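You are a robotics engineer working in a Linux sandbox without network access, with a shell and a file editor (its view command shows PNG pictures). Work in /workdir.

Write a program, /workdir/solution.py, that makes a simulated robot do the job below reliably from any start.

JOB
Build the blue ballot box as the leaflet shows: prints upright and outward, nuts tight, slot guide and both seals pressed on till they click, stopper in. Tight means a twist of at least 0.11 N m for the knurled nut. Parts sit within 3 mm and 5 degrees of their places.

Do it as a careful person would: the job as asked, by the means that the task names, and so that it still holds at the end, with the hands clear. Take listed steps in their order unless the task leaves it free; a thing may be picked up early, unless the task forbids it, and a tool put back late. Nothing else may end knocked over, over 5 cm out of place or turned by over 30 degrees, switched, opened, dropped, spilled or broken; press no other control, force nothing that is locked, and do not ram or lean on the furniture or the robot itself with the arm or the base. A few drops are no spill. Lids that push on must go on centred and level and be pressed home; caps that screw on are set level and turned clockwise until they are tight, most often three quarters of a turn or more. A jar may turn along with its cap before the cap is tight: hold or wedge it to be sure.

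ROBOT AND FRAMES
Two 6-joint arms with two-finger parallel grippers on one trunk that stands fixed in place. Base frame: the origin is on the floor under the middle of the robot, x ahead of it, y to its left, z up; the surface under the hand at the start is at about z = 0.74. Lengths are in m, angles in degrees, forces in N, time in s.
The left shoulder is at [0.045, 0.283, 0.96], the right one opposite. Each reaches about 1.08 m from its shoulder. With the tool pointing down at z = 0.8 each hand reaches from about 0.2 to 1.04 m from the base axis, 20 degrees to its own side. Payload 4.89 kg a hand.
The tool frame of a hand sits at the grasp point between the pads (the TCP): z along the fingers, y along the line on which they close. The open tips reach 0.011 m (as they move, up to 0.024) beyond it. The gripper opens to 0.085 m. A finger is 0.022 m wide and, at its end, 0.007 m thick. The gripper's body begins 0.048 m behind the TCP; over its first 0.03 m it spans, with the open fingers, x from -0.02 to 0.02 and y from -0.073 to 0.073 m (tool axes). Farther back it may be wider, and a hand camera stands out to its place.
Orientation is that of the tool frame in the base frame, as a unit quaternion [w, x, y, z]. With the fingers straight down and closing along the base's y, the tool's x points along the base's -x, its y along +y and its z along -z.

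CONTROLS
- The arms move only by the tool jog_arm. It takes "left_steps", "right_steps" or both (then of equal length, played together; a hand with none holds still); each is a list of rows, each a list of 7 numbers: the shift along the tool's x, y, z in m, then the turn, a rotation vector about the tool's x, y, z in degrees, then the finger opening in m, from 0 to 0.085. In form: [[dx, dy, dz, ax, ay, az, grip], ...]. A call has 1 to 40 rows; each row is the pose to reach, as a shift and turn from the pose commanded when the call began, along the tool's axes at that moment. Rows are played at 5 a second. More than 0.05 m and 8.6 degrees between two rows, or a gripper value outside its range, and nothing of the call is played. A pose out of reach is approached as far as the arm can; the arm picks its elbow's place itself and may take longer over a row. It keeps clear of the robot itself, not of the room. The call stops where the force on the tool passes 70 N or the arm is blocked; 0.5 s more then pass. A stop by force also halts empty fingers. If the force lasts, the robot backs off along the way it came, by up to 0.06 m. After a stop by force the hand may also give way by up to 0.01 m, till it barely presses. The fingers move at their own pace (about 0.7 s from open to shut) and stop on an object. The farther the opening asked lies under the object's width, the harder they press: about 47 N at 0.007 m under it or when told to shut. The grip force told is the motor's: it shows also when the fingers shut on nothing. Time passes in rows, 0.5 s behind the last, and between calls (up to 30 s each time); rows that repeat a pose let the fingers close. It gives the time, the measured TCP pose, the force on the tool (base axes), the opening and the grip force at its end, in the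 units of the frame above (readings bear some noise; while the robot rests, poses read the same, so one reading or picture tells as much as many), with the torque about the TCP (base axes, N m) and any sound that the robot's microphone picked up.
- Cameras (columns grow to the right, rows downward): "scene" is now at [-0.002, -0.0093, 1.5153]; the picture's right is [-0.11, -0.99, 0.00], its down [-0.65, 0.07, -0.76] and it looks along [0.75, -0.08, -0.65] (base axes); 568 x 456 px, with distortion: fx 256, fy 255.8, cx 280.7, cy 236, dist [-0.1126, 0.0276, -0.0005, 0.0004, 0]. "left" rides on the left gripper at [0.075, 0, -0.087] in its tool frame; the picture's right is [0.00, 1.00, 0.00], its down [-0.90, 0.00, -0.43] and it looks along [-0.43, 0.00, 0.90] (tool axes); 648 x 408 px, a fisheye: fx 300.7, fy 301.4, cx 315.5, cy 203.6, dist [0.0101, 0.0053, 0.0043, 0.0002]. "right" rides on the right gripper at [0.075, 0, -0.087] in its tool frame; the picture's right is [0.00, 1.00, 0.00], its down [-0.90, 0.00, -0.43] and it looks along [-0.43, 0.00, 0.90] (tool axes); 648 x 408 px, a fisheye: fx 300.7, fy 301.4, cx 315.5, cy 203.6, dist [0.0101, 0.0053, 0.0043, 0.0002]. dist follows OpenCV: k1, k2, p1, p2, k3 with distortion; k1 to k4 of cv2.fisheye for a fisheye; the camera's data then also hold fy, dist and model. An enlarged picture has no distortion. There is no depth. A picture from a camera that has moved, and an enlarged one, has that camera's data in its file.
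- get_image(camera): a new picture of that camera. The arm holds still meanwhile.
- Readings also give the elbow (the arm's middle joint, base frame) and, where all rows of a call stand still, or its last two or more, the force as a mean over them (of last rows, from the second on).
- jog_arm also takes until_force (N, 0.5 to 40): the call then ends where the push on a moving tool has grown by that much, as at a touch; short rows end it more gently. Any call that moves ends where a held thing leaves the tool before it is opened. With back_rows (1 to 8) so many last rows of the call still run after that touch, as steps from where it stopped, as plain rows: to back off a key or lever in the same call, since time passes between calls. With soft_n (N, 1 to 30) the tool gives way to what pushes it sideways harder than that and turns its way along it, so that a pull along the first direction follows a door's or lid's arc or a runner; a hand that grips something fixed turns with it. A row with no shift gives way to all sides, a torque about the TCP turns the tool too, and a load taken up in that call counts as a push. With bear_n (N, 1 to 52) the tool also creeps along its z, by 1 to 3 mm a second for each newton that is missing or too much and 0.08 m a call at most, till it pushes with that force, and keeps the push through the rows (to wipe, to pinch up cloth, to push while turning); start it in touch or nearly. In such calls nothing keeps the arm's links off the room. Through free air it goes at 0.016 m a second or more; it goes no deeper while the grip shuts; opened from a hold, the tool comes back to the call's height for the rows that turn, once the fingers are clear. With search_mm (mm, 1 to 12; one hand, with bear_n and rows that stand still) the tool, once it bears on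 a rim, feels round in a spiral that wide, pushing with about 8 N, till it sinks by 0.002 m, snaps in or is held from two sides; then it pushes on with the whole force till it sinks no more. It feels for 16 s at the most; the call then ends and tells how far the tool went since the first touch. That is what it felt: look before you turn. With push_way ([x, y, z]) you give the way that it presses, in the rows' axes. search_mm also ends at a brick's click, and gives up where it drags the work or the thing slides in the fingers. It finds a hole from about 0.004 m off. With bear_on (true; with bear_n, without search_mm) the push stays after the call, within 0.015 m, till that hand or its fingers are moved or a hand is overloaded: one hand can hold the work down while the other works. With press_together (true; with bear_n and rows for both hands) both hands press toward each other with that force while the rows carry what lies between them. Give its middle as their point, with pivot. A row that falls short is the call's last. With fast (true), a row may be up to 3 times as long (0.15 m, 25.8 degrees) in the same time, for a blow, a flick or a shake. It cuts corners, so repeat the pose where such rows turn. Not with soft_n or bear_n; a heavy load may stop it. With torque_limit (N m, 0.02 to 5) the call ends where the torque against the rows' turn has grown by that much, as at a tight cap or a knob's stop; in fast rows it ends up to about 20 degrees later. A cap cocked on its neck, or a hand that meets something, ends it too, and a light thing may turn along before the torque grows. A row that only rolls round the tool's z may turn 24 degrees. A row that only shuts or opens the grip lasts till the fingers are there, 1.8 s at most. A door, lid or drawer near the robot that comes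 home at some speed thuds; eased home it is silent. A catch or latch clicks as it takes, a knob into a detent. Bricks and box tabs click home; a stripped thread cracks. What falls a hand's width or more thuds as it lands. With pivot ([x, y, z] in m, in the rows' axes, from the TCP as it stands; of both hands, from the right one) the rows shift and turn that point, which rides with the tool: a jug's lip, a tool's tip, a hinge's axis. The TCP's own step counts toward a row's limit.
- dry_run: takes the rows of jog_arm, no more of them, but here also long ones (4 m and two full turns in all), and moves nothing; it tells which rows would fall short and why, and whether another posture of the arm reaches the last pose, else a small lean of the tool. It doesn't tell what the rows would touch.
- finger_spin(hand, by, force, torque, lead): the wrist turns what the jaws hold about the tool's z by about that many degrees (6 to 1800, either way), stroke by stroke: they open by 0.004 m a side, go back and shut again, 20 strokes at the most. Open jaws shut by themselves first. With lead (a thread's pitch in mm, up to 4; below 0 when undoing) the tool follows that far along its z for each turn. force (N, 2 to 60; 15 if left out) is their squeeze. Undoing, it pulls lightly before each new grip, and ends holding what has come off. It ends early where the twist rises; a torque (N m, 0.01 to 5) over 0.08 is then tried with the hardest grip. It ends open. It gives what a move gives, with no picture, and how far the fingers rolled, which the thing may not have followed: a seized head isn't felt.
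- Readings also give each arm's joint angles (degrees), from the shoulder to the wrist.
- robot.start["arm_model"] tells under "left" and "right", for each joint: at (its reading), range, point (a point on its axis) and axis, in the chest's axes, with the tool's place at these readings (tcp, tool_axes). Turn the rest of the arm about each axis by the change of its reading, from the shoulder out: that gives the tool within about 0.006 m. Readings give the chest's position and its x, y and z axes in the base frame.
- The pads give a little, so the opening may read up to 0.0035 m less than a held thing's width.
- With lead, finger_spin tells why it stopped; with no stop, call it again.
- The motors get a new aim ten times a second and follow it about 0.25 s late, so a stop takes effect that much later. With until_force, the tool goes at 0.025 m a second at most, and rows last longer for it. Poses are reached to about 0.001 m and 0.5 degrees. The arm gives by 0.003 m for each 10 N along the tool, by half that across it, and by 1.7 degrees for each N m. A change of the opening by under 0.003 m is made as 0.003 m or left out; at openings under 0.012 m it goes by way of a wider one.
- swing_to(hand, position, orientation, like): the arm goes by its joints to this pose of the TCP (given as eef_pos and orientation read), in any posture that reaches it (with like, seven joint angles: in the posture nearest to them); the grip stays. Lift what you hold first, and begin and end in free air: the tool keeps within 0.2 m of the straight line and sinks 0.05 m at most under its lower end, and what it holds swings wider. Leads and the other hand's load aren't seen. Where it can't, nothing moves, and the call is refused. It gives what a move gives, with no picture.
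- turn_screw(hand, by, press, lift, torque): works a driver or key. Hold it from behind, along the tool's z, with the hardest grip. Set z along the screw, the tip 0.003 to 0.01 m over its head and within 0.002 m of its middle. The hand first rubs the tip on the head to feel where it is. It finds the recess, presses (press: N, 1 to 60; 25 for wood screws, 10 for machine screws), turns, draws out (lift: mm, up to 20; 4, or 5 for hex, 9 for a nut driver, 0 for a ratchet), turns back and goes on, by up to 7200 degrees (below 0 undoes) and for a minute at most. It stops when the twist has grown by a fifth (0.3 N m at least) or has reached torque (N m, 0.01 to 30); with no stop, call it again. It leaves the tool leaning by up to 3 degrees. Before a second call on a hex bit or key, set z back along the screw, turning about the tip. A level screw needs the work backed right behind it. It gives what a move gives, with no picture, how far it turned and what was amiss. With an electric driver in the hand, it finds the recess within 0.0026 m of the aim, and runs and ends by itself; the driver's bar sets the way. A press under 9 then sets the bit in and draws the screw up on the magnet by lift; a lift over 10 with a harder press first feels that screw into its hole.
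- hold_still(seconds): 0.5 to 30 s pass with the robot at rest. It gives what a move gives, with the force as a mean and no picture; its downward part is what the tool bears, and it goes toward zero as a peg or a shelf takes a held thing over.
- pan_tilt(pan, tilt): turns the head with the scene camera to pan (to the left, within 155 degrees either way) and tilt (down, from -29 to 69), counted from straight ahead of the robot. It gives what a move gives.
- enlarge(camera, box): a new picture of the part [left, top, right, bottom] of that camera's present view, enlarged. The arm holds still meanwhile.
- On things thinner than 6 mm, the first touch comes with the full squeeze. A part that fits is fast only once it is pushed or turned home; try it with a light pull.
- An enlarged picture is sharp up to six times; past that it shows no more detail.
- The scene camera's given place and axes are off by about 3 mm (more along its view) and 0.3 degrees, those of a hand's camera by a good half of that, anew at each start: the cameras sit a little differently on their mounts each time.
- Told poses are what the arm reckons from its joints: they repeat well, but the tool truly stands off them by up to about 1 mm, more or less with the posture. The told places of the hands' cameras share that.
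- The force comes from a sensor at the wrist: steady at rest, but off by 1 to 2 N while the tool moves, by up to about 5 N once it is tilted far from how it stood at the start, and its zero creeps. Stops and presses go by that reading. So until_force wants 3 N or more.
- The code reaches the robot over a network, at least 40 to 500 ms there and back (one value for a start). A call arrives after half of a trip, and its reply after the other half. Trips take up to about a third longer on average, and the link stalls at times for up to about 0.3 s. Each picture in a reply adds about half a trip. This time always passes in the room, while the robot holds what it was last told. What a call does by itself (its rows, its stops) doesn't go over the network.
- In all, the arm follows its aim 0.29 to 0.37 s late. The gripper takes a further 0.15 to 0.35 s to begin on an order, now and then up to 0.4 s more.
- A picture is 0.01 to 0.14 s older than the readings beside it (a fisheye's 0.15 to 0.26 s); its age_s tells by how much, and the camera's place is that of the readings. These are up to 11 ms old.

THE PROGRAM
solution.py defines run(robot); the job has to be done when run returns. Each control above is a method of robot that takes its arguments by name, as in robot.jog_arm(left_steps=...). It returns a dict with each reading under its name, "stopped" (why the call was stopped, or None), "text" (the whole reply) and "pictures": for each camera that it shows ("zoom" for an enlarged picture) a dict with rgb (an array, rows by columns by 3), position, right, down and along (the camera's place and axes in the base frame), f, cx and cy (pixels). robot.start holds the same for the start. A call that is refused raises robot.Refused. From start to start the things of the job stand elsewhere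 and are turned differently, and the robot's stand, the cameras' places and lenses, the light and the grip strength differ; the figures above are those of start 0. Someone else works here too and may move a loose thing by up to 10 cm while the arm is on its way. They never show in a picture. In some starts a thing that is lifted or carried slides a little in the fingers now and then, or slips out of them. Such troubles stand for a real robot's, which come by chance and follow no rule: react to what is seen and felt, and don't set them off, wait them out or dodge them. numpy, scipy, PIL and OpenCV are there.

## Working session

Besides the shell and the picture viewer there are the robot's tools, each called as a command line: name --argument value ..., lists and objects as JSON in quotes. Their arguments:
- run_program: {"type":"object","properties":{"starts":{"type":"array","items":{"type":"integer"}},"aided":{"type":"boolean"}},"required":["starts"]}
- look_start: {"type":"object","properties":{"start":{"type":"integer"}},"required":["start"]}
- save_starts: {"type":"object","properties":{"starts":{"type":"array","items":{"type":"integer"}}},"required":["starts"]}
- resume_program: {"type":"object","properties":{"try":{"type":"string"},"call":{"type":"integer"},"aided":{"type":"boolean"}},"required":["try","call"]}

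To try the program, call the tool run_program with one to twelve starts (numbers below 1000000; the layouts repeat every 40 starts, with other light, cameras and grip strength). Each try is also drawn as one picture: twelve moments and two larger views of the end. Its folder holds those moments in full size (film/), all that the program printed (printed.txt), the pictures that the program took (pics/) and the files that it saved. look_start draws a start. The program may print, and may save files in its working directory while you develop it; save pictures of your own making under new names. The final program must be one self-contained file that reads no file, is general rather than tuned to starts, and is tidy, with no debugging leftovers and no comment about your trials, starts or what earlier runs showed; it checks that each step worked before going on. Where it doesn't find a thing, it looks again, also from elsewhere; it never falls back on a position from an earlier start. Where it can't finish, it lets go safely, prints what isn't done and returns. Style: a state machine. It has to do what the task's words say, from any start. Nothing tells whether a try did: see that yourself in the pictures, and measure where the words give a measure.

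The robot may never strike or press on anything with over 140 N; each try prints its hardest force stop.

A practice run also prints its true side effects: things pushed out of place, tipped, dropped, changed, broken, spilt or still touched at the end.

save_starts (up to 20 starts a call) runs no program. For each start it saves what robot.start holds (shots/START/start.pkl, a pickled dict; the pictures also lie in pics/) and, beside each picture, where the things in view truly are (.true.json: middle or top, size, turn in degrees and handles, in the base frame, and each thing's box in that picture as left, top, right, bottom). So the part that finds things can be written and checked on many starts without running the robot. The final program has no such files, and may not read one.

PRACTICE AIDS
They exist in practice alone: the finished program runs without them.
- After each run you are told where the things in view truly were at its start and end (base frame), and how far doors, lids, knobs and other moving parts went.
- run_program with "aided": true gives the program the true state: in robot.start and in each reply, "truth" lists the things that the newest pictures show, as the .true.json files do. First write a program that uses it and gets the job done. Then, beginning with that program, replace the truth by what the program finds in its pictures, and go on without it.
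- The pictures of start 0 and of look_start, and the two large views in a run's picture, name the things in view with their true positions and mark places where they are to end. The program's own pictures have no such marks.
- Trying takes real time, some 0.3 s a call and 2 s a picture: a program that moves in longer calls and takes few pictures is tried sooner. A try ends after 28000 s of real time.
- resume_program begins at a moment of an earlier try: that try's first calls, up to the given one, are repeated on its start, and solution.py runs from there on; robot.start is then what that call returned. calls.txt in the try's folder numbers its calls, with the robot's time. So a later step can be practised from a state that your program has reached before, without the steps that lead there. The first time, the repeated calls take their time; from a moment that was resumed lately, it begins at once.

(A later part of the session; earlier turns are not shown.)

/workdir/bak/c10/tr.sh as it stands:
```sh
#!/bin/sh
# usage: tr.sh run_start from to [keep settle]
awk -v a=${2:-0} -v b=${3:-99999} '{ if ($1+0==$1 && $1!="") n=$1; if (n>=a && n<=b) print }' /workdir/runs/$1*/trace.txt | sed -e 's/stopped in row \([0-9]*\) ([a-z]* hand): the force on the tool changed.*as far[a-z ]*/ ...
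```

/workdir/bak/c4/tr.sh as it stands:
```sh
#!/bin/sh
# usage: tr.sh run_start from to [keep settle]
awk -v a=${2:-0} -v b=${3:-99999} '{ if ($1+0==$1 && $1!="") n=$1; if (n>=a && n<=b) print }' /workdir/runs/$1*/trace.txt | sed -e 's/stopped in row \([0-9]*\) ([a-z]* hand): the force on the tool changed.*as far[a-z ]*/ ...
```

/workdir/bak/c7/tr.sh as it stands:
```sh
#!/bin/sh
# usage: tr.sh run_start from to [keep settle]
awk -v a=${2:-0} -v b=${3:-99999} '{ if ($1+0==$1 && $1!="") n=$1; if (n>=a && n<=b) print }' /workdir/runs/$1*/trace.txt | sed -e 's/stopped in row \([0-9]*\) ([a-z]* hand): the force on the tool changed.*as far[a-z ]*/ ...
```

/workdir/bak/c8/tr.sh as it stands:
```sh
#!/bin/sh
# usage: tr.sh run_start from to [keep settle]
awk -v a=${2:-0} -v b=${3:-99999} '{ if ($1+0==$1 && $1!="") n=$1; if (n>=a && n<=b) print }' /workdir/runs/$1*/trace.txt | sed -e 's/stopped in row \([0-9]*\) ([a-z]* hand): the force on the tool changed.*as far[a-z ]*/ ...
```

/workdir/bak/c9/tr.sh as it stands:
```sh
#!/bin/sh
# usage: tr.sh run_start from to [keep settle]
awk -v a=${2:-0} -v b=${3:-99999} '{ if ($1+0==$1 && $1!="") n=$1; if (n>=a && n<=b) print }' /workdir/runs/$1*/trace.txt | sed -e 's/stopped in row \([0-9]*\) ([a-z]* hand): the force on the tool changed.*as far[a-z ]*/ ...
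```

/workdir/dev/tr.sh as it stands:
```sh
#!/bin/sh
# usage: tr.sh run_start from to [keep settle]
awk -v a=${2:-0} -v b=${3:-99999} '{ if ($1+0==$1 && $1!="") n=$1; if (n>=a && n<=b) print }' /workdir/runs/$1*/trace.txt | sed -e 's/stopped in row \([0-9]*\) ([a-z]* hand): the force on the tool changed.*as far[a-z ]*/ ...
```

run_program --starts '[3012,3013,3014,3015,3016,3017,3019,3020,3021,3022,3036,3039]'

```text
start 3012: the program ran to its end; ended at 1901 s after 618 calls; force stops 0; side effects: none; picture: runs/036_start3012/film.png
truly, at the start (base frame, m): ballot box base middle [0.704, -0.166, 0.816], turned -96.0 degrees; corner post middle [0.67, 0.192, 0.805], turned -91.0 degrees; corner post middle [0.669, 0.136, 0.805], turned -91.0 degrees; corner post middle [0.668, 0.08, 0.805], turned -91.0 degrees; corner post middle [0.668, 0.024, 0.805], turned -91.0 degrees; window panel middle [0.791, 0.062, 0.803], turned -63.0 degrees; window panel middle [0.823, 0.078, 0.803], turned -63.0 degrees; printed panel middle [0.855, 0.094, 0.803], turned -63.0 degrees; printed panel middle [0.887, 0.11, 0.803], turned -63.0 degrees; ballot box top plate middle [0.93, -0.482, 0.76], turned -106.0 degrees; slot stopper middle [0.619, -0.527, 0.754], turned 87.0 degrees; slot guide middle [0.737, -0.397, 0.749], turned 150.0 degrees; knurled nut middle [0.688, -0.527, 0.747], turned -8.0 degrees; red seal middle [0.744, -0.731, 0.748], turned -174.0 degrees; knurled nut middle [0.804, -0.315, 0.747], turned 152.0 degrees; red seal middle [0.65, -0.365, 0.748], turned 52.0 degrees
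truly, at the end (base frame, m): ballot box base middle [0.704, -0.168, 0.816], turned -95.0 degrees; corner post middle [0.777, -0.084, 0.805], turned -95.0 degrees; corner post middle [0.63, -0.252, 0.805], turned -96.0 degrees; corner post middle [0.76, -0.264, 0.805], turned -94.0 degrees; corner post middle [0.648, -0.073, 0.805], turned -93.0 degrees; window panel middle [0.713, -0.079, 0.805], turned 175.0 degrees; window panel middle [0.696, -0.257, 0.805], turned 175.0 degrees; printed panel middle [0.768, -0.174, 0.805], turned 85.0 degrees; printed panel middle [0.639, -0.162, 0.805], turned -96.0 degrees; ballot box top plate middle [0.703, -0.168, 0.88], turned -95.0 degrees; slot stopper middle [0.672, -0.165, 0.88], turned -95.0 degrees; slot guide middle [0.671, -0.165, 0.867], turned -95.0 degrees; knurled nut middle [0.647, -0.072, 0.871], turned 13.0 degrees; red seal middle [0.76, -0.263, 0.89], turned -116.0 degrees; knurled nut middle [0.76, -0.263, 0.871], turned 126.0 degrees; red seal middle [0.647, -0.072, 0.89], turned 92.0 degrees
NUTS: no hand can get at the nut
GUIDE: the right hand was held up on its way
The ballot box is built.
 618 1901.0 end wall 3487 cpu 698

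start 3013: the program ran to its end; ended at 1516 s after 509 calls; force stops 0; side effects: none; picture: runs/036_start3013/film.png
truly, at the start (base frame, m): ballot box base middle [0.838, -0.249, 0.816], turned -178.0 degrees; corner post middle [0.707, 0.08, 0.805], turned -89.0 degrees; corner post middle [0.707, 0.024, 0.805], turned -89.0 degrees; corner post middle [0.708, -0.032, 0.805], turned -89.0 degrees; corner post middle [0.709, -0.088, 0.805], turned -89.0 degrees; window panel middle [0.832, -0.038, 0.803], turned -76.0 degrees; window panel middle [0.867, -0.029, 0.803], turned -76.0 degrees; printed panel middle [0.902, -0.02, 0.803], turned -76.0 degrees; printed panel middle [0.937, -0.011, 0.803], turned -76.0 degrees; ballot box top plate middle [0.926, -0.574, 0.76], turned -96.0 degrees; slot stopper middle [0.728, -0.562, 0.754], turned 107.0 degrees; slot guide middle [0.794, -0.51, 0.749], turned -85.0 degrees; knurled nut middle [0.703, -0.704, 0.747], turned 56.0 degrees; red seal middle [0.71, -0.471, 0.748], turned -85.0 degrees; knurled nut middle [0.954, -0.397, 0.747], turned -97.0 degrees; red seal middle [0.762, -0.396, 0.748], turned 2.0 degrees
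truly, at the end (base frame, m): ballot box base middle [0.814, -0.25, 0.816], turned -164.0 degrees; corner post middle [0.918, -0.288, 0.805], turned -74.0 degrees; corner post middle [0.709, -0.213, 0.805], turned -75.0 degrees; corner post middle [0.745, -0.338, 0.805], turned -73.0 degrees; corner post middle [0.882, -0.163, 0.805], turned -74.0 degrees; window panel middle [0.901, -0.225, 0.805], turned -74.0 degrees; window panel middle [0.726, -0.275, 0.805], turned 106.0 degrees; printed panel middle [0.832, -0.313, 0.805], turned 16.0 degrees; printed panel middle [0.796, -0.188, 0.805], turned -164.0 degrees; ballot box top plate middle [0.814, -0.25, 0.88], turned 17.0 degrees; slot stopper middle [0.728, -0.562, 0.754], turned 107.0 degrees; slot guide middle [0.794, -0.51, 0.749], turned -85.0 degrees; knurled nut middle [0.745, -0.338, 0.871], turned 72.0 degrees; red seal middle [0.832, -0.147, 0.748], turned 17.0 degrees; knurled nut middle [0.918, -0.288, 0.871], turned -89.0 degrees; red seal middle [0.762, -0.396, 0.748], turned 2.0 degrees
SEALS: the seal has left the fingers
SEALS: no hand can get at the seal
SEALS: no hand can get at the seal
SEALS: no hand can get at the seal
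SEALS: no hand can get at the seal
SEALS: no hand can get at the seal
SEALS: no hand can get at the seal
SEALS: no hand can get at the seal
Not done: 2 x seal, 1 x guide, 1 x stopper
 509 1516.1 end wall 2776 cpu 501

start 3014: the program ran to its end; ended at 1421 s after 543 calls; force stops 0; side effects: none; picture: runs/036_start3014/film.png
truly, at the start (base frame, m): ballot box base middle [0.819, -0.163, 0.816], turned -88.0 degrees; corner post middle [0.65, 0.226, 0.805], turned -67.0 degrees; corner post middle [0.672, 0.175, 0.805], turned -67.0 degrees; corner post middle [0.694, 0.123, 0.805], turned -67.0 degrees; corner post middle [0.715, 0.071, 0.805], turned -67.0 degrees; window panel middle [0.832, 0.117, 0.803], turned -55.0 degrees; window panel middle [0.861, 0.138, 0.803], turned -55.0 degrees; printed panel middle [0.891, 0.158, 0.803], turned -55.0 degrees; printed panel middle [0.921, 0.179, 0.803], turned -55.0 degrees; ballot box top plate middle [0.885, -0.402, 0.76], turned -96.0 degrees; slot stopper middle [0.842, -0.587, 0.754], turned -117.0 degrees; slot guide middle [0.746, -0.349, 0.749], turned -95.0 degrees; knurled nut middle [0.97, -0.102, 0.747], turned -149.0 degrees; red seal middle [0.685, -0.576, 0.748], turned 89.0 degrees; knurled nut middle [0.698, -0.293, 0.747], turned 141.0 degrees; red seal middle [0.693, -0.432, 0.748], turned -105.0 degrees
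truly, at the end (base frame, m): ballot box base middle [0.806, -0.163, 0.816], turned -88.0 degrees; corner post middle [0.868, -0.071, 0.805], turned -88.0 degrees; corner post middle [0.744, -0.255, 0.805], turned -86.0 degrees; corner post middle [0.874, -0.251, 0.805], turned -87.0 degrees; corner post middle [0.737, -0.075, 0.805], turned -88.0 degrees; window panel middle [0.803, -0.073, 0.805], turned -178.0 degrees; window panel middle [0.81, -0.253, 0.805], turned -178.0 degrees; printed panel middle [0.87, -0.16, 0.805], turned 92.0 degrees; printed panel middle [0.74, -0.165, 0.805], turned -88.0 degrees; ballot box top plate middle [0.805, -0.163, 0.88], turned 92.0 degrees; slot stopper middle [0.837, -0.162, 0.88], turned -88.0 degrees; slot guide middle [0.837, -0.161, 0.867], turned -88.0 degrees; red seal middle [0.874, -0.251, 0.89], turned 136.0 degrees; knurled nut middle [0.874, -0.251, 0.871], turned 125.0 degrees; red seal middle [0.737, -0.075, 0.89], turned -58.0 degrees; knurled nut middle [0.737, -0.075, 0.871], turned -14.0 degrees
NUTS: the fingers missed the nut
GUIDE: the guide sticks on its way down
The ballot box is built.
 543 1420.4 end wall 2393 cpu 234

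start 3015: the program ran to its end; ended at 1415 s after 522 calls; force stops 0; side effects: none; picture: runs/036_start3015/film.png
truly, at the start (base frame, m): ballot box base middle [0.834, -0.135, 0.816], turned 110.0 degrees; corner post middle [0.653, 0.208, 0.805], turned -84.0 degrees; corner post middle [0.658, 0.152, 0.805], turned -84.0 degrees; corner post middle [0.664, 0.096, 0.805], turned -84.0 degrees; corner post middle [0.669, 0.041, 0.805], turned -84.0 degrees; window panel middle [0.829, 0.127, 0.803], turned -87.0 degrees; window panel middle [0.865, 0.129, 0.803], turned -87.0 degrees; printed panel middle [0.901, 0.131, 0.803], turned -87.0 degrees; printed panel middle [0.937, 0.133, 0.803], turned -87.0 degrees; ballot box top plate middle [0.88, -0.386, 0.76], turned -92.0 degrees; slot stopper middle [0.788, -0.526, 0.757], turned -175.0 degrees; slot guide middle [0.69, -0.364, 0.749], turned 20.0 degrees; knurled nut middle [0.666, -0.168, 0.747], turned -60.0 degrees; red seal middle [0.702, -0.569, 0.748], turned -164.0 degrees; knurled nut middle [0.652, -0.108, 0.747], turned 127.0 degrees; red seal middle [0.671, -0.298, 0.748], turned 11.0 degrees
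truly, at the end (base frame, m): ballot box base middle [0.809, -0.137, 0.816], turned 110.0 degrees; corner post middle [0.839, -0.03, 0.805], turned -69.0 degrees; corner post middle [0.78, -0.245, 0.805], turned -70.0 degrees; corner post middle [0.902, -0.199, 0.805], turned -69.0 degrees; corner post middle [0.717, -0.075, 0.805], turned -71.0 degrees; window panel middle [0.778, -0.054, 0.805], turned -160.0 degrees; window panel middle [0.842, -0.222, 0.805], turned -160.0 degrees; printed panel middle [0.87, -0.114, 0.805], turned 111.0 degrees; printed panel middle [0.748, -0.159, 0.805], turned -69.0 degrees; ballot box top plate middle [0.81, -0.138, 0.88], turned -70.0 degrees; slot stopper middle [0.78, -0.148, 0.88], turned 110.0 degrees; slot guide middle [0.78, -0.149, 0.867], turned -70.0 degrees; knurled nut middle [0.78, -0.244, 0.871], turned -101.0 degrees; red seal middle [0.902, -0.199, 0.89], turned -100.0 degrees; knurled nut middle [0.839, -0.03, 0.871], turned 114.0 degrees; red seal middle [0.717, -0.076, 0.89], turned 32.0 degrees
The ballot box is built.
 522 1414.8 end wall 2424 cpu 216

start 3016: the program ran to its end; ended at 1816 s after 544 calls; force stops 0; side effects: none; picture: runs/036_start3016/film.png
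truly, at the start (base frame, m): ballot box base middle [0.872, -0.181, 0.816], turned -101.0 degrees; corner post middle [0.642, 0.062, 0.805], turned -76.0 degrees; corner post middle [0.656, 0.007, 0.805], turned -76.0 degrees; corner post middle [0.669, -0.047, 0.805], turned -76.0 degrees; corner post middle [0.683, -0.101, 0.805], turned -76.0 degrees; window panel middle [0.809, 0.041, 0.803], turned -64.0 degrees; window panel middle [0.841, 0.057, 0.803], turned -64.0 degrees; printed panel middle [0.874, 0.073, 0.803], turned -64.0 degrees; printed panel middle [0.906, 0.089, 0.803], turned -64.0 degrees; ballot box top plate middle [0.991, -0.476, 0.76], turned 113.0 degrees; slot stopper middle [0.638, -0.515, 0.754], turned -144.0 degrees; slot guide middle [0.693, -0.382, 0.749], turned -91.0 degrees; knurled nut middle [0.732, -0.249, 0.747], turned -155.0 degrees; red seal middle [0.652, -0.331, 0.748], turned 31.0 degrees; knurled nut middle [0.702, -0.187, 0.747], turned 110.0 degrees; red seal middle [0.649, -0.676, 0.748], turned 48.0 degrees
truly, at the end (base frame, m): ballot box base middle [0.807, -0.205, 0.816], turned -101.0 degrees; corner post middle [0.889, -0.13, 0.805], turned -101.0 degrees; corner post middle [0.726, -0.282, 0.805], turned -101.0 degrees; corner post middle [0.854, -0.306, 0.805], turned -100.0 degrees; corner post middle [0.761, -0.104, 0.805], turned -101.0 degrees; window panel middle [0.826, -0.118, 0.805], turned 169.0 degrees; window panel middle [0.791, -0.294, 0.805], turned 169.0 degrees; printed panel middle [0.871, -0.217, 0.805], turned 79.0 degrees; printed panel middle [0.744, -0.193, 0.805], turned -101.0 degrees; ballot box top plate middle [0.807, -0.205, 0.88], turned -101.0 degrees; slot stopper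 middle [0.638, -0.515, 0.754], turned -144.0 degrees; slot guide middle [0.693, -0.382, 0.749], turned -91.0 degrees; knurled nut middle [0.761, -0.104, 0.871], turned 158.0 degrees; red seal middle [0.652, -0.331, 0.748], turned 31.0 degrees; knurled nut middle [0.888, -0.129, 0.876], turned 101.0 degrees; red seal middle [0.649, -0.676, 0.748], turned 48.0 degrees
NUTS: the nut isn't between the fingers
RECOVER: no nut is to be seen
Not done: 1 x nut, 2 x seal, 1 x guide, 1 x stopper
 544 1815.8 end wall 3226 cpu 777

start 3017: the program ran to its end; ended at 1432 s after 521 calls; force stops 0; side effects: none; picture: runs/036_start3017/film.png
truly, at the start (base frame, m): ballot box base middle [0.787, -0.167, 0.816], turned -93.0 degrees; corner post middle [0.71, 0.19, 0.805], turned -95.0 degrees; corner post middle [0.705, 0.134, 0.805], turned -95.0 degrees; corner post middle [0.701, 0.079, 0.805], turned -95.0 degrees; corner post middle [0.696, 0.023, 0.805], turned -95.0 degrees; window panel middle [0.782, 0.055, 0.803], turned -92.0 degrees; window panel middle [0.818, 0.054, 0.803], turned -92.0 degrees; printed panel middle [0.854, 0.052, 0.803], turned -92.0 degrees; printed panel middle [0.89, 0.051, 0.803], turned -92.0 degrees; ballot box top plate middle [0.9, -0.403, 0.76], turned -87.0 degrees; slot stopper middle [0.718, -0.543, 0.761], turned -63.0 degrees; slot guide middle [0.737, -0.375, 0.749], turned 69.0 degrees; knurled nut middle [0.631, -0.366, 0.747], turned 171.0 degrees; red seal middle [0.712, -0.653, 0.748], turned 112.0 degrees; knurled nut middle [0.929, -0.194, 0.747], turned -70.0 degrees; red seal middle [0.755, -0.644, 0.748], turned -34.0 degrees
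truly, at the end (base frame, m): ballot box base middle [0.786, -0.168, 0.816], turned -93.0 degrees; corner post middle [0.856, -0.081, 0.805], turned -93.0 degrees; corner post middle [0.718, -0.255, 0.805], turned -92.0 degrees; corner post middle [0.847, -0.261, 0.805], turned -93.0 degrees; corner post middle [0.726, -0.075, 0.805], turned -93.0 degrees; window panel middle [0.792, -0.078, 0.805], turned 178.0 degrees; window panel middle [0.783, -0.258, 0.805], turned 177.0 degrees; printed panel middle [0.852, -0.171, 0.805], turned 87.0 degrees; printed panel middle [0.722, -0.165, 0.805], turned -93.0 degrees; ballot box top plate middle [0.786, -0.168, 0.88], turned 87.0 degrees; slot stopper middle [0.818, -0.169, 0.88], turned 87.0 degrees; slot guide middle [0.818, -0.169, 0.867], turned 87.0 degrees; knurled nut middle [0.726, -0.075, 0.871], turned -173.0 degrees; red seal middle [0.726, -0.075, 0.89], turned 154.0 degrees; knurled nut middle [0.717, -0.254, 0.871], turned -87.0 degrees; red seal middle [0.847, -0.261, 0.89], turned 8.0 degrees
The ballot box is built.
 521 1432.0 end wall 2372 cpu 208

start 3019: the program ran to its end; ended at 1265 s after 542 calls; force stops 0; side effects: none; picture: runs/036_start3019/film.png
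truly, at the start (base frame, m): ballot box base middle [0.813, -0.142, 0.816], turned -92.0 degrees; corner post middle [0.72, 0.245, 0.805], turned -94.0 degrees; corner post middle [0.716, 0.189, 0.805], turned -94.0 degrees; corner post middle [0.712, 0.133, 0.805], turned -94.0 degrees; corner post middle [0.708, 0.078, 0.805], turned -94.0 degrees; window panel middle [0.827, 0.14, 0.803], turned -62.0 degrees; window panel middle [0.859, 0.157, 0.803], turned -62.0 degrees; printed panel middle [0.891, 0.173, 0.803], turned -62.0 degrees; printed panel middle [0.923, 0.19, 0.803], turned -62.0 degrees; ballot box top plate middle [0.861, -0.395, 0.76], turned -93.0 degrees; slot stopper middle [0.883, -0.545, 0.754], turned -169.0 degrees; slot guide middle [0.679, -0.359, 0.749], turned -92.0 degrees; knurled nut middle [0.69, -0.203, 0.747], turned -27.0 degrees; red seal middle [0.733, -0.347, 0.748], turned -32.0 degrees; knurled nut middle [0.653, -0.053, 0.747], turned 59.0 degrees; red seal middle [0.682, -0.527, 0.748], turned -121.0 degrees
truly, at the end (base frame, m): ballot box base middle [0.799, -0.156, 0.816], turned -92.0 degrees; corner post middle [0.868, -0.068, 0.805], turned -90.0 degrees; corner post middle [0.732, -0.243, 0.805], turned -92.0 degrees; corner post middle [0.862, -0.248, 0.805], turned -91.0 degrees; corner post middle [0.737, -0.063, 0.805], turned -92.0 degrees; window panel middle [0.802, -0.066, 0.805], turned 178.0 degrees; window panel middle [0.797, -0.246, 0.805], turned 178.0 degrees; printed panel middle [0.865, -0.157, 0.805], turned 88.0 degrees; printed panel middle [0.735, -0.152, 0.805], turned -92.0 degrees; ballot box top plate middle [0.799, -0.156, 0.88], turned 88.0 degrees; slot stopper middle [0.832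, -0.157, 0.88], turned -93.0 degrees; slot guide middle [0.831, -0.157, 0.867], turned 87.0 degrees; knurled nut middle [0.731, -0.243, 0.871], turned -42.0 degrees; red seal middle [0.861, -0.248, 0.89], turned -33.0 degrees; knurled nut middle [0.867, -0.068, 0.871], turned 17.0 degrees; red seal middle [0.738, -0.063, 0.89], turned -59.0 degrees
The ballot box is built.
 542 1265.2 end wall 2236 cpu 209

start 3020: the program ran to its end; ended at 1320 s after 523 calls; force stops 0; side effects: none; picture: runs/036_start3020/film.png
truly, at the start (base frame, m): ballot box base middle [0.805, -0.098, 0.816], turned 175.0 degrees; corner post middle [0.718, 0.231, 0.805], turned -93.0 degrees; corner post middle [0.715, 0.175, 0.805], turned -93.0 degrees; corner post middle [0.712, 0.119, 0.805], turned -93.0 degrees; corner post middle [0.709, 0.064, 0.805], turned -93.0 degrees; window panel middle [0.841, 0.112, 0.803], turned -90.0 degrees; window panel middle [0.877, 0.112, 0.803], turned -90.0 degrees; printed panel middle [0.913, 0.112, 0.803], turned -90.0 degrees; printed panel middle [0.949, 0.112, 0.803], turned -90.0 degrees; ballot box top plate middle [0.893, -0.364, 0.76], turned -78.0 degrees; slot stopper middle [0.812, -0.566, 0.754], turned -117.0 degrees; slot guide middle [0.638, -0.219, 0.749], turned 78.0 degrees; knurled nut middle [0.719, -0.287, 0.747], turned -168.0 degrees; red seal middle [0.631, -0.492, 0.748], turned -148.0 degrees; knurled nut middle [0.737, -0.36, 0.747], turned -82.0 degrees; red seal middle [0.629, -0.319, 0.748], turned -168.0 degrees
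truly, at the end (base frame, m): ballot box base middle [0.748, -0.074, 0.816], turned 174.0 degrees; corner post middle [0.665, 0.0, 0.805], turned -96.0 degrees; corner post middle [0.831, -0.148, 0.805], turned -96.0 degrees; corner post middle [0.844, -0.019, 0.805], turned -96.0 degrees; corner post middle [0.651, -0.13, 0.805], turned -97.0 degrees; window panel middle [0.659, -0.066, 0.805], turned -96.0 degrees; window panel middle [0.838, -0.084, 0.805], turned -96.0 degrees; printed panel middle [0.755, -0.009, 0.805], turned 174.0 degrees; printed panel middle [0.741, -0.14, 0.805], turned -6.0 degrees; ballot box top plate middle [0.748, -0.074, 0.88], turned -6.0 degrees; slot stopper middle [0.746, -0.106, 0.88], turned 174.0 degrees; slot guide middle [0.745, -0.106, 0.867], turned -6.0 degrees; knurled nut middle [0.844, -0.019, 0.871], turned -156.0 degrees; red seal middle [0.651, -0.13, 0.89], turned -109.0 degrees; knurled nut middle [0.665, 0.0, 0.871], turned -62.0 degrees; red seal middle [0.844, -0.019, 0.89], turned -130.0 degrees
The ballot box is built.
 523 1319.5 end wall 2280 cpu 218

start 3021: the program ran to its end; ended at 1306 s after 545 calls; force stops 0; side effects: none; picture: runs/036_start3021/film.png
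truly, at the start (base frame, m): ballot box base middle [0.832, -0.146, 0.816], turned -79.0 degrees; corner post middle [0.737, 0.263, 0.805], turned -98.0 degrees; corner post middle [0.729, 0.207, 0.805], turned -98.0 degrees; corner post middle [0.721, 0.152, 0.805], turned -98.0 degrees; corner post middle [0.714, 0.096, 0.805], turned -98.0 degrees; window panel middle [0.825, 0.153, 0.803], turned -83.0 degrees; window panel middle [0.861, 0.157, 0.803], turned -83.0 degrees; printed panel middle [0.897, 0.161, 0.803], turned -83.0 degrees; printed panel middle [0.932, 0.165, 0.803], turned -83.0 degrees; ballot box top plate middle [0.878, -0.41, 0.76], turned -102.0 degrees; slot stopper middle [0.608, -0.472, 0.754], turned 93.0 degrees; slot guide middle [0.962, -0.213, 0.749], turned 90.0 degrees; knurled nut middle [0.65, -0.404, 0.747], turned -130.0 degrees; red seal middle [0.7, -0.28, 0.748], turned -100.0 degrees; knurled nut middle [0.757, 0.022, 0.747], turned 146.0 degrees; red seal middle [0.623, -0.617, 0.748], turned 67.0 degrees
truly, at the end (base frame, m): ballot box base middle [0.796, -0.146, 0.816], turned -79.0 degrees; corner post middle [0.841, -0.045, 0.805], turned -79.0 degrees; corner post middle [0.749, -0.247, 0.805], turned -169.0 degrees; corner post middle [0.877, -0.221, 0.805], turned -79.0 degrees; corner post middle [0.714, -0.07, 0.805], turned -79.0 degrees; window panel middle [0.777, -0.057, 0.805], turned -169.0 degrees; window panel middle [0.813, -0.234, 0.805], turned -169.0 degrees; printed panel middle [0.859, -0.133, 0.805], turned 102.0 degrees; printed panel middle [0.732, -0.159, 0.805], turned -78.0 degrees; ballot box top plate middle [0.795, -0.146, 0.88], turned 101.0 degrees; slot stopper middle [0.827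, -0.139, 0.88], turned 101.0 degrees; slot guide middle [0.826, -0.14, 0.867], turned -79.0 degrees; knurled nut middle [0.714, -0.071, 0.871], turned -142.0 degrees; red seal middle [0.877, -0.221, 0.89], turned -90.0 degrees; knurled nut middle [0.841, -0.045, 0.871], turned -174.0 degrees; red seal middle [0.714, -0.071, 0.89], turned 124.0 degrees
The ballot box is built.
 545 1305.7 end wall 2255 cpu 210

start 3022: the program ran to its end; ended at 2172 s after 577 calls; force stops 0; side effects: none; picture: runs/036_start3022/film.png
truly, at the start (base frame, m): ballot box base middle [0.783, -0.104, 0.816], turned -97.0 degrees; corner post middle [0.651, 0.242, 0.805], turned -82.0 degrees; corner post middle [0.659, 0.186, 0.805], turned -82.0 degrees; corner post middle [0.666, 0.131, 0.805], turned -82.0 degrees; corner post middle [0.674, 0.075, 0.805], turned -82.0 degrees; window panel middle [0.797, 0.122, 0.803], turned -85.0 degrees; window panel middle [0.833, 0.125, 0.803], turned -85.0 degrees; printed panel middle [0.868, 0.128, 0.803], turned -85.0 degrees; printed panel middle [0.904, 0.131, 0.803], turned -85.0 degrees; ballot box top plate middle [0.915, -0.411, 0.76], turned -96.0 degrees; slot stopper middle [0.768, -0.614, 0.754], turned 145.0 degrees; slot guide middle [0.78, -0.31, 0.749], turned -99.0 degrees; knurled nut middle [0.732, -0.381, 0.747], turned 5.0 degrees; red seal middle [0.648, -0.165, 0.748], turned 23.0 degrees; knurled nut middle [0.684, -0.569, 0.747], turned 91.0 degrees; red seal middle [0.731, -0.689, 0.748], turned -60.0 degrees
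truly, at the end (base frame, m): ballot box base middle [0.769, -0.104, 0.816], turned -97.0 degrees; corner post middle [0.844, -0.023, 0.805], turned -96.0 degrees; corner post middle [0.693, -0.186, 0.805], turned -97.0 degrees; corner post middle [0.822, -0.202, 0.805], turned -97.0 degrees; corner post middle [0.715, -0.007, 0.805], turned -97.0 degrees; window panel middle [0.78, -0.014, 0.805], turned 173.0 degrees; window panel middle [0.758, -0.194, 0.805], turned 173.0 degrees; printed panel middle [0.834, -0.113, 0.805], turned 83.0 degrees; printed panel middle [0.704, -0.096, 0.805], turned -97.0 degrees; ballot box top plate middle [0.768, -0.104, 0.88], turned 83.0 degrees; slot stopper middle [0.768, -0.614, 0.754], turned 145.0 degrees; slot guide middle [0.786, -0.312, 0.749], turned -105.0 degrees; knurled nut middle [0.822, -0.202, 0.871], turned -5.0 degrees; red seal middle [0.648, -0.165, 0.748], turned 23.0 degrees; knurled nut middle [0.715, -0.007, 0.871], turned 104.0 degrees; red seal middle [0.731, -0.689, 0.748], turned -60.0 degrees
TOP: the fingers missed the top
NUTS: the nut has left the fingers
RECOVER: the right hand has no free way
NUTS: no nut is to be seen
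Not done: 1 x nut, 2 x seal, 1 x guide, 1 x stopper
 577 2172.0 end wall 3661 cpu 995

start 3036: the program ran to its end; ended at 1901 s after 696 calls; force stops 0; side effects: none; picture: runs/036_start3036/film.png
truly, at the start (base frame, m): ballot box base middle [0.781, -0.109, 0.816], turned -90.0 degrees; corner post middle [0.74, 0.27, 0.805], turned -86.0 degrees; corner post middle [0.744, 0.214, 0.805], turned -86.0 degrees; corner post middle [0.749, 0.159, 0.805], turned -86.0 degrees; corner post middle [0.753, 0.103, 0.805], turned -86.0 degrees; window panel middle [0.836, 0.136, 0.803], turned -87.0 degrees; window panel middle [0.872, 0.138, 0.803], turned -87.0 degrees; printed panel middle [0.908, 0.14, 0.803], turned -87.0 degrees; printed panel middle [0.944, 0.141, 0.803], turned -87.0 degrees; ballot box top plate middle [0.887, -0.356, 0.76], turned -87.0 degrees; slot stopper middle [0.702, -0.619, 0.749], turned 97.0 degrees; slot guide middle [0.731, -0.386, 0.749], turned -94.0 degrees; knurled nut middle [0.649, -0.573, 0.747], turned 95.0 degrees; red seal middle [0.852, -0.541, 0.748], turned -75.0 degrees; knurled nut middle [0.909, -0.174, 0.747], turned 165.0 degrees; red seal middle [0.664, -0.507, 0.748], turned -19.0 degrees
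truly, at the end (base frame, m): ballot box base middle [0.781, -0.109, 0.816], turned -90.0 degrees; corner post middle [0.846, -0.018, 0.805], turned -1.0 degrees; corner post middle [0.717, -0.199, 0.805], turned -89.0 degrees; corner post middle [0.847, -0.199, 0.805], turned -88.0 degrees; corner post middle [0.716, -0.019, 0.805], turned -92.0 degrees; window panel middle [0.781, -0.019, 0.805], turned -180.0 degrees; window panel middle [0.782, -0.199, 0.805], turned 180.0 degrees; printed panel middle [0.846, -0.109, 0.805], turned 90.0 degrees; printed panel middle [0.716, -0.109, 0.805], turned -90.0 degrees; ballot box top plate middle [0.781, -0.11, 0.88], turned 90.0 degrees; slot stopper middle [0.813, -0.11, 0.88], turned -89.0 degrees; slot guide middle [0.813, -0.109, 0.867], turned 91.0 degrees; knurled nut middle [0.716, -0.019, 0.871], turned 170.0 degrees; red seal middle [0.847, -0.199, 0.89], turned -30.0 degrees; knurled nut middle [0.846, -0.019, 0.871], turned -176.0 degrees; red seal middle [0.716, -0.019, 0.89], turned 24.0 degrees
TOP: the top has left the fingers
NUTS: the nut has left the fingers
STOPPER: the stopper has left the fingers
STOPPER: the stopper has left the fingers
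STOPPER: the stopper has left the fingers
The ballot box is built.
 696 1900.9 end wall 3108 cpu 472

start 3039: the program ran to its end; ended at 1367 s after 549 calls; force stops 0; side effects: none; picture: runs/036_start3039/film.png
truly, at the start (base frame, m): ballot box base middle [0.85, -0.045, 0.816], turned 1.0 degrees; corner post middle [0.68, 0.27, 0.805], turned -92.0 degrees; corner post middle [0.678, 0.214, 0.805], turned -92.0 degrees; corner post middle [0.676, 0.158, 0.805], turned -92.0 degrees; corner post middle [0.674, 0.102, 0.805], turned -92.0 degrees; window panel middle [0.813, 0.183, 0.803], turned -113.0 degrees; window panel middle [0.846, 0.169, 0.803], turned -113.0 degrees; printed panel middle [0.88, 0.155, 0.803], turned -113.0 degrees; printed panel middle [0.913, 0.142, 0.803], turned -113.0 degrees; ballot box top plate middle [0.865, -0.435, 0.76], turned 93.0 degrees; slot stopper middle [0.771, -0.675, 0.754], turned -74.0 degrees; slot guide middle [0.726, -0.251, 0.749], turned 160.0 degrees; knurled nut middle [0.821, -0.197, 0.747], turned 31.0 degrees; red seal middle [0.633, -0.531, 0.748], turned 129.0 degrees; knurled nut middle [0.723, -0.369, 0.747], turned -94.0 degrees; red seal middle [0.608, -0.203, 0.748], turned 146.0 degrees
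truly, at the end (base frame, m): ballot box base middle [0.73, -0.046, 0.816], turned -4.0 degrees; corner post middle [0.815, -0.117, 0.805], turned -93.0 degrees; corner post middle [0.645, 0.026, 0.805], turned -96.0 degrees; corner post middle [0.635, -0.104, 0.805], turned -93.0 degrees; corner post middle [0.824, 0.013, 0.805], turned 174.0 degrees; window panel middle [0.819, -0.053, 0.805], turned -94.0 degrees; window panel middle [0.64, -0.04, 0.805], turned -94.0 degrees; printed panel middle [0.726, -0.111, 0.805], turned -4.0 degrees; printed panel middle [0.735, 0.02, 0.805], turned 176.0 degrees; ballot box top plate middle [0.73, -0.046, 0.88], turned 176.0 degrees; slot stopper middle [0.733, -0.013, 0.88], turned -4.0 degrees; slot guide middle [0.733, -0.014, 0.867], turned 176.0 degrees; knurled nut middle [0.815, -0.117, 0.871], turned -50.0 degrees; red seal middle [0.825, 0.012, 0.89], turned 170.0 degrees; knurled nut middle [0.645, 0.026, 0.871], turned -77.0 degrees; red seal middle [0.635, -0.104, 0.89], turned 142.0 degrees
The ballot box is built.
 549 1366.5 end wall 2314 cpu 215
```

```bash
cd /workdir; for s in 3012 3013 3016 3022 3036; do echo "=== $s"; grep TROUBLE runs/036_start$s/trace.txt | cut -c1-150 | head -5; done; n=$(grep TROUBLE runs/036_start3016/trace.txt | head -1 | awk '{print $1}'); dev/tr.sh 036_start3016 $((n-22)) $((n+22))
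```

```text
=== 3012
 362  890.9 TROUBLE no hand can get at the nut | put_aside < fetch < fit < fit_next < step
 580 1826.1 TROUBLE the right hand was held up on its way | arrive < shift < press_home < fit_next < step
=== 3013
 426 1155.2 TROUBLE the seal has left the fingers | check_load < arrive < travel < go < align < fit < fit_next < step
 436 1173.3 TROUBLE no hand can get at the seal | put_aside < fetch < fit < fit_next < step
 449 1243.3 TROUBLE no hand can get at the seal | put_aside < fetch < fit < fit_next < step
 459 1278.3 TROUBLE no hand can get at the seal | put_aside < fetch < fit < fit_next < step
 471 1344.7 TROUBLE no hand can get at the seal | put_aside < fetch < fit < fit_next < step
=== 3016
 410  983.8 TROUBLE the nut isn't between the fingers | screw_down < fit_next < step
 543 1801.0 TROUBLE no nut is to be seen | hunt < find_again < recover < step
=== 3022
 215  507.1 TROUBLE the fingers missed the top | close_on < lift < pick < fetch < fit < fit_next < step
 296  754.2 TROUBLE the nut has left the fingers | check_load < arrive < travel < go < align < fit < fit_next < step
 334  979.6 TROUBLE the right hand has no free way | go < close_looks < inspect < hunt < find_again < recover < step
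 576 2160.3 TROUBLE no nut is to be seen | hunt < fetch < fit < fit_next < step
=== 3036
 241  593.0 TROUBLE the top has left the fingers | check_load < arrive < travel < go < align < fit < fit_next < step
 276  703.0 TROUBLE the nut has left the fingers | check_load < arrive < travel < go < align < fit < fit_next < step
 567 1514.6 TROUBLE the stopper has left the fingers | check_load < arrive < shift < lift < put_aside < fetch < fit < fit_next < step
 601 1611.8 TROUBLE the stopper has left the fingers | check_load < arrive < travel < go < align < fit < fit_next < step
 638 1752.1 TROUBLE the stopper has left the fingers | check_load < arrive < travel < go < align < fit < fit_next < step
 388 945.3 screw_down -> 0.7257 -0.2810 0.8631 yaw -10.68 lean 0.00
 388 945.3 == NUTS wall 1730 cpu 185
 388 945.3 stand_by right nut at 0.7006 -0.1868 0.7400 yaw -0.00 lean 0.01 tilt 29 spare 14
 390 949.0 see v104 nut [0.87] [0.6 0.6 -0.9] [-0. 0.1 0. ]
 392 955.0 pinch -> gap 0.0184
 395 960.3 see v105 top [0.85] [-0.2 -1.2 -0.9] [0.1 0. -0.5]
 396 960.3 see v106 other [0.95] [0.5 0. 0.3] [-0.1 0. -0. ]
 397 960.3 see v107 other [0.94] [-1.4 0.4 -0.2] [-0. -0. 0.]
 403 972.1 insert -> [1. 0.4 3.8] [-0.1 -0.1 0. ]
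 406 975.8 see v108 nut [0.61, 0.61] [-0.5 0.5 -0.5] [-0. 0. -0.]
 410 983.8 see v109 nut [0.39, 0.39] NONE
 410 983.8 TROUBLE the nut isn't between the fingers | screw_down < fit_next < step
 410 983.8 == RECOVER wall 1789 cpu 191
 412 988.9 find_again nut
 415 994.9 hunt nut [0.8868 -0.1286]
 417 1026.7 fallen nut ['v111'] hints 1 0.06 0.8723 -0.1289 0.8837 yaw -11.65 lean 18.98 cpu 17.1
 419 1046.6 fallen nut ['v112'] hints 1 0.13 0.7970 -0.1662 0.8609 yaw 170.72 lean 84.17 cpu 13.4
 421 1063.5 fallen nut ['v113'] hints 1 0.14 0.8874 0.0915 0.7550 yaw 22.58 lean 58.44 cpu 13.9
 423 1079.6 fallen nut ['v114'] hints 1 0.07 0.8782 -0.1310 0.8733 yaw -13.02 lean 22.75 cpu 15.3
 425 1096.8 fallen nut ['v115'] hints 1 0.14 0.8957 -0.1951 0.7396 yaw -13.57 lean 55.04 cpu 16.2
 429 1121.8 fallen nut ['v116'] hints 1 0.10 0.8810 -0.1208 0.8812 yaw 177.90 lean 145.03 cpu 18.0
 431 1141.8 fallen nut ['v117'] hints 1 0.12 0.8845 0.0697 0.7678 yaw 23.21 lean 56.14 cpu 22.5
```

```bash
cd /workdir && export OMP_NUM_THREADS=1 && python3 dev/lv.py 036_start3016:108 036_start3016:109 036_start3016:109:r 036_start3016:111:r 036_start3016:103 036_start3016:93; grep "see v.* nut" runs/036_start3016/trace.txt | awk '{print $4,$6,$7}' | tr '\n' ' '
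```

```text
v13 [0.74, 0.76] v65 [0.86] [-0.4 v69 [0.6, 0.71] v70 [0.8, 0.82] v71 [0.79, 0.79] v72 [0.8, 0.8] v73 [0.81, 0.81] v74 [0.84, 0.83] v75 [0.84, 0.83] v76 [0.83, 0.83] v77 [0.79, 0.79] v78 [0.72, 0.73] v82 [0.57, 0.57] v83 [0.74, 0.74] v84 [0.75, 0.75] v85 [0.56, 0.59] v86 [0.75, 0.77] v87 [0.79, 0.78] v88 [0.74, 0.75] v89 [0.7, 0.71] v90 [0.69, 0.69] v91 [0.85] [ v95 [0.75, 0.8] v96 [0.81, 0.81] v97 [0.8, 0.8] v98 [0.82, 0.82] v99 [0.81, 0.81] v100 [0.81, 0.81] v101 [0.8, 0.8] v102 [0.8, 0.8] v103 [0.81, 0.8] v104 [0.87] [ v108 [0.61, 0.61] v109 [0.39, 0.39] 
```

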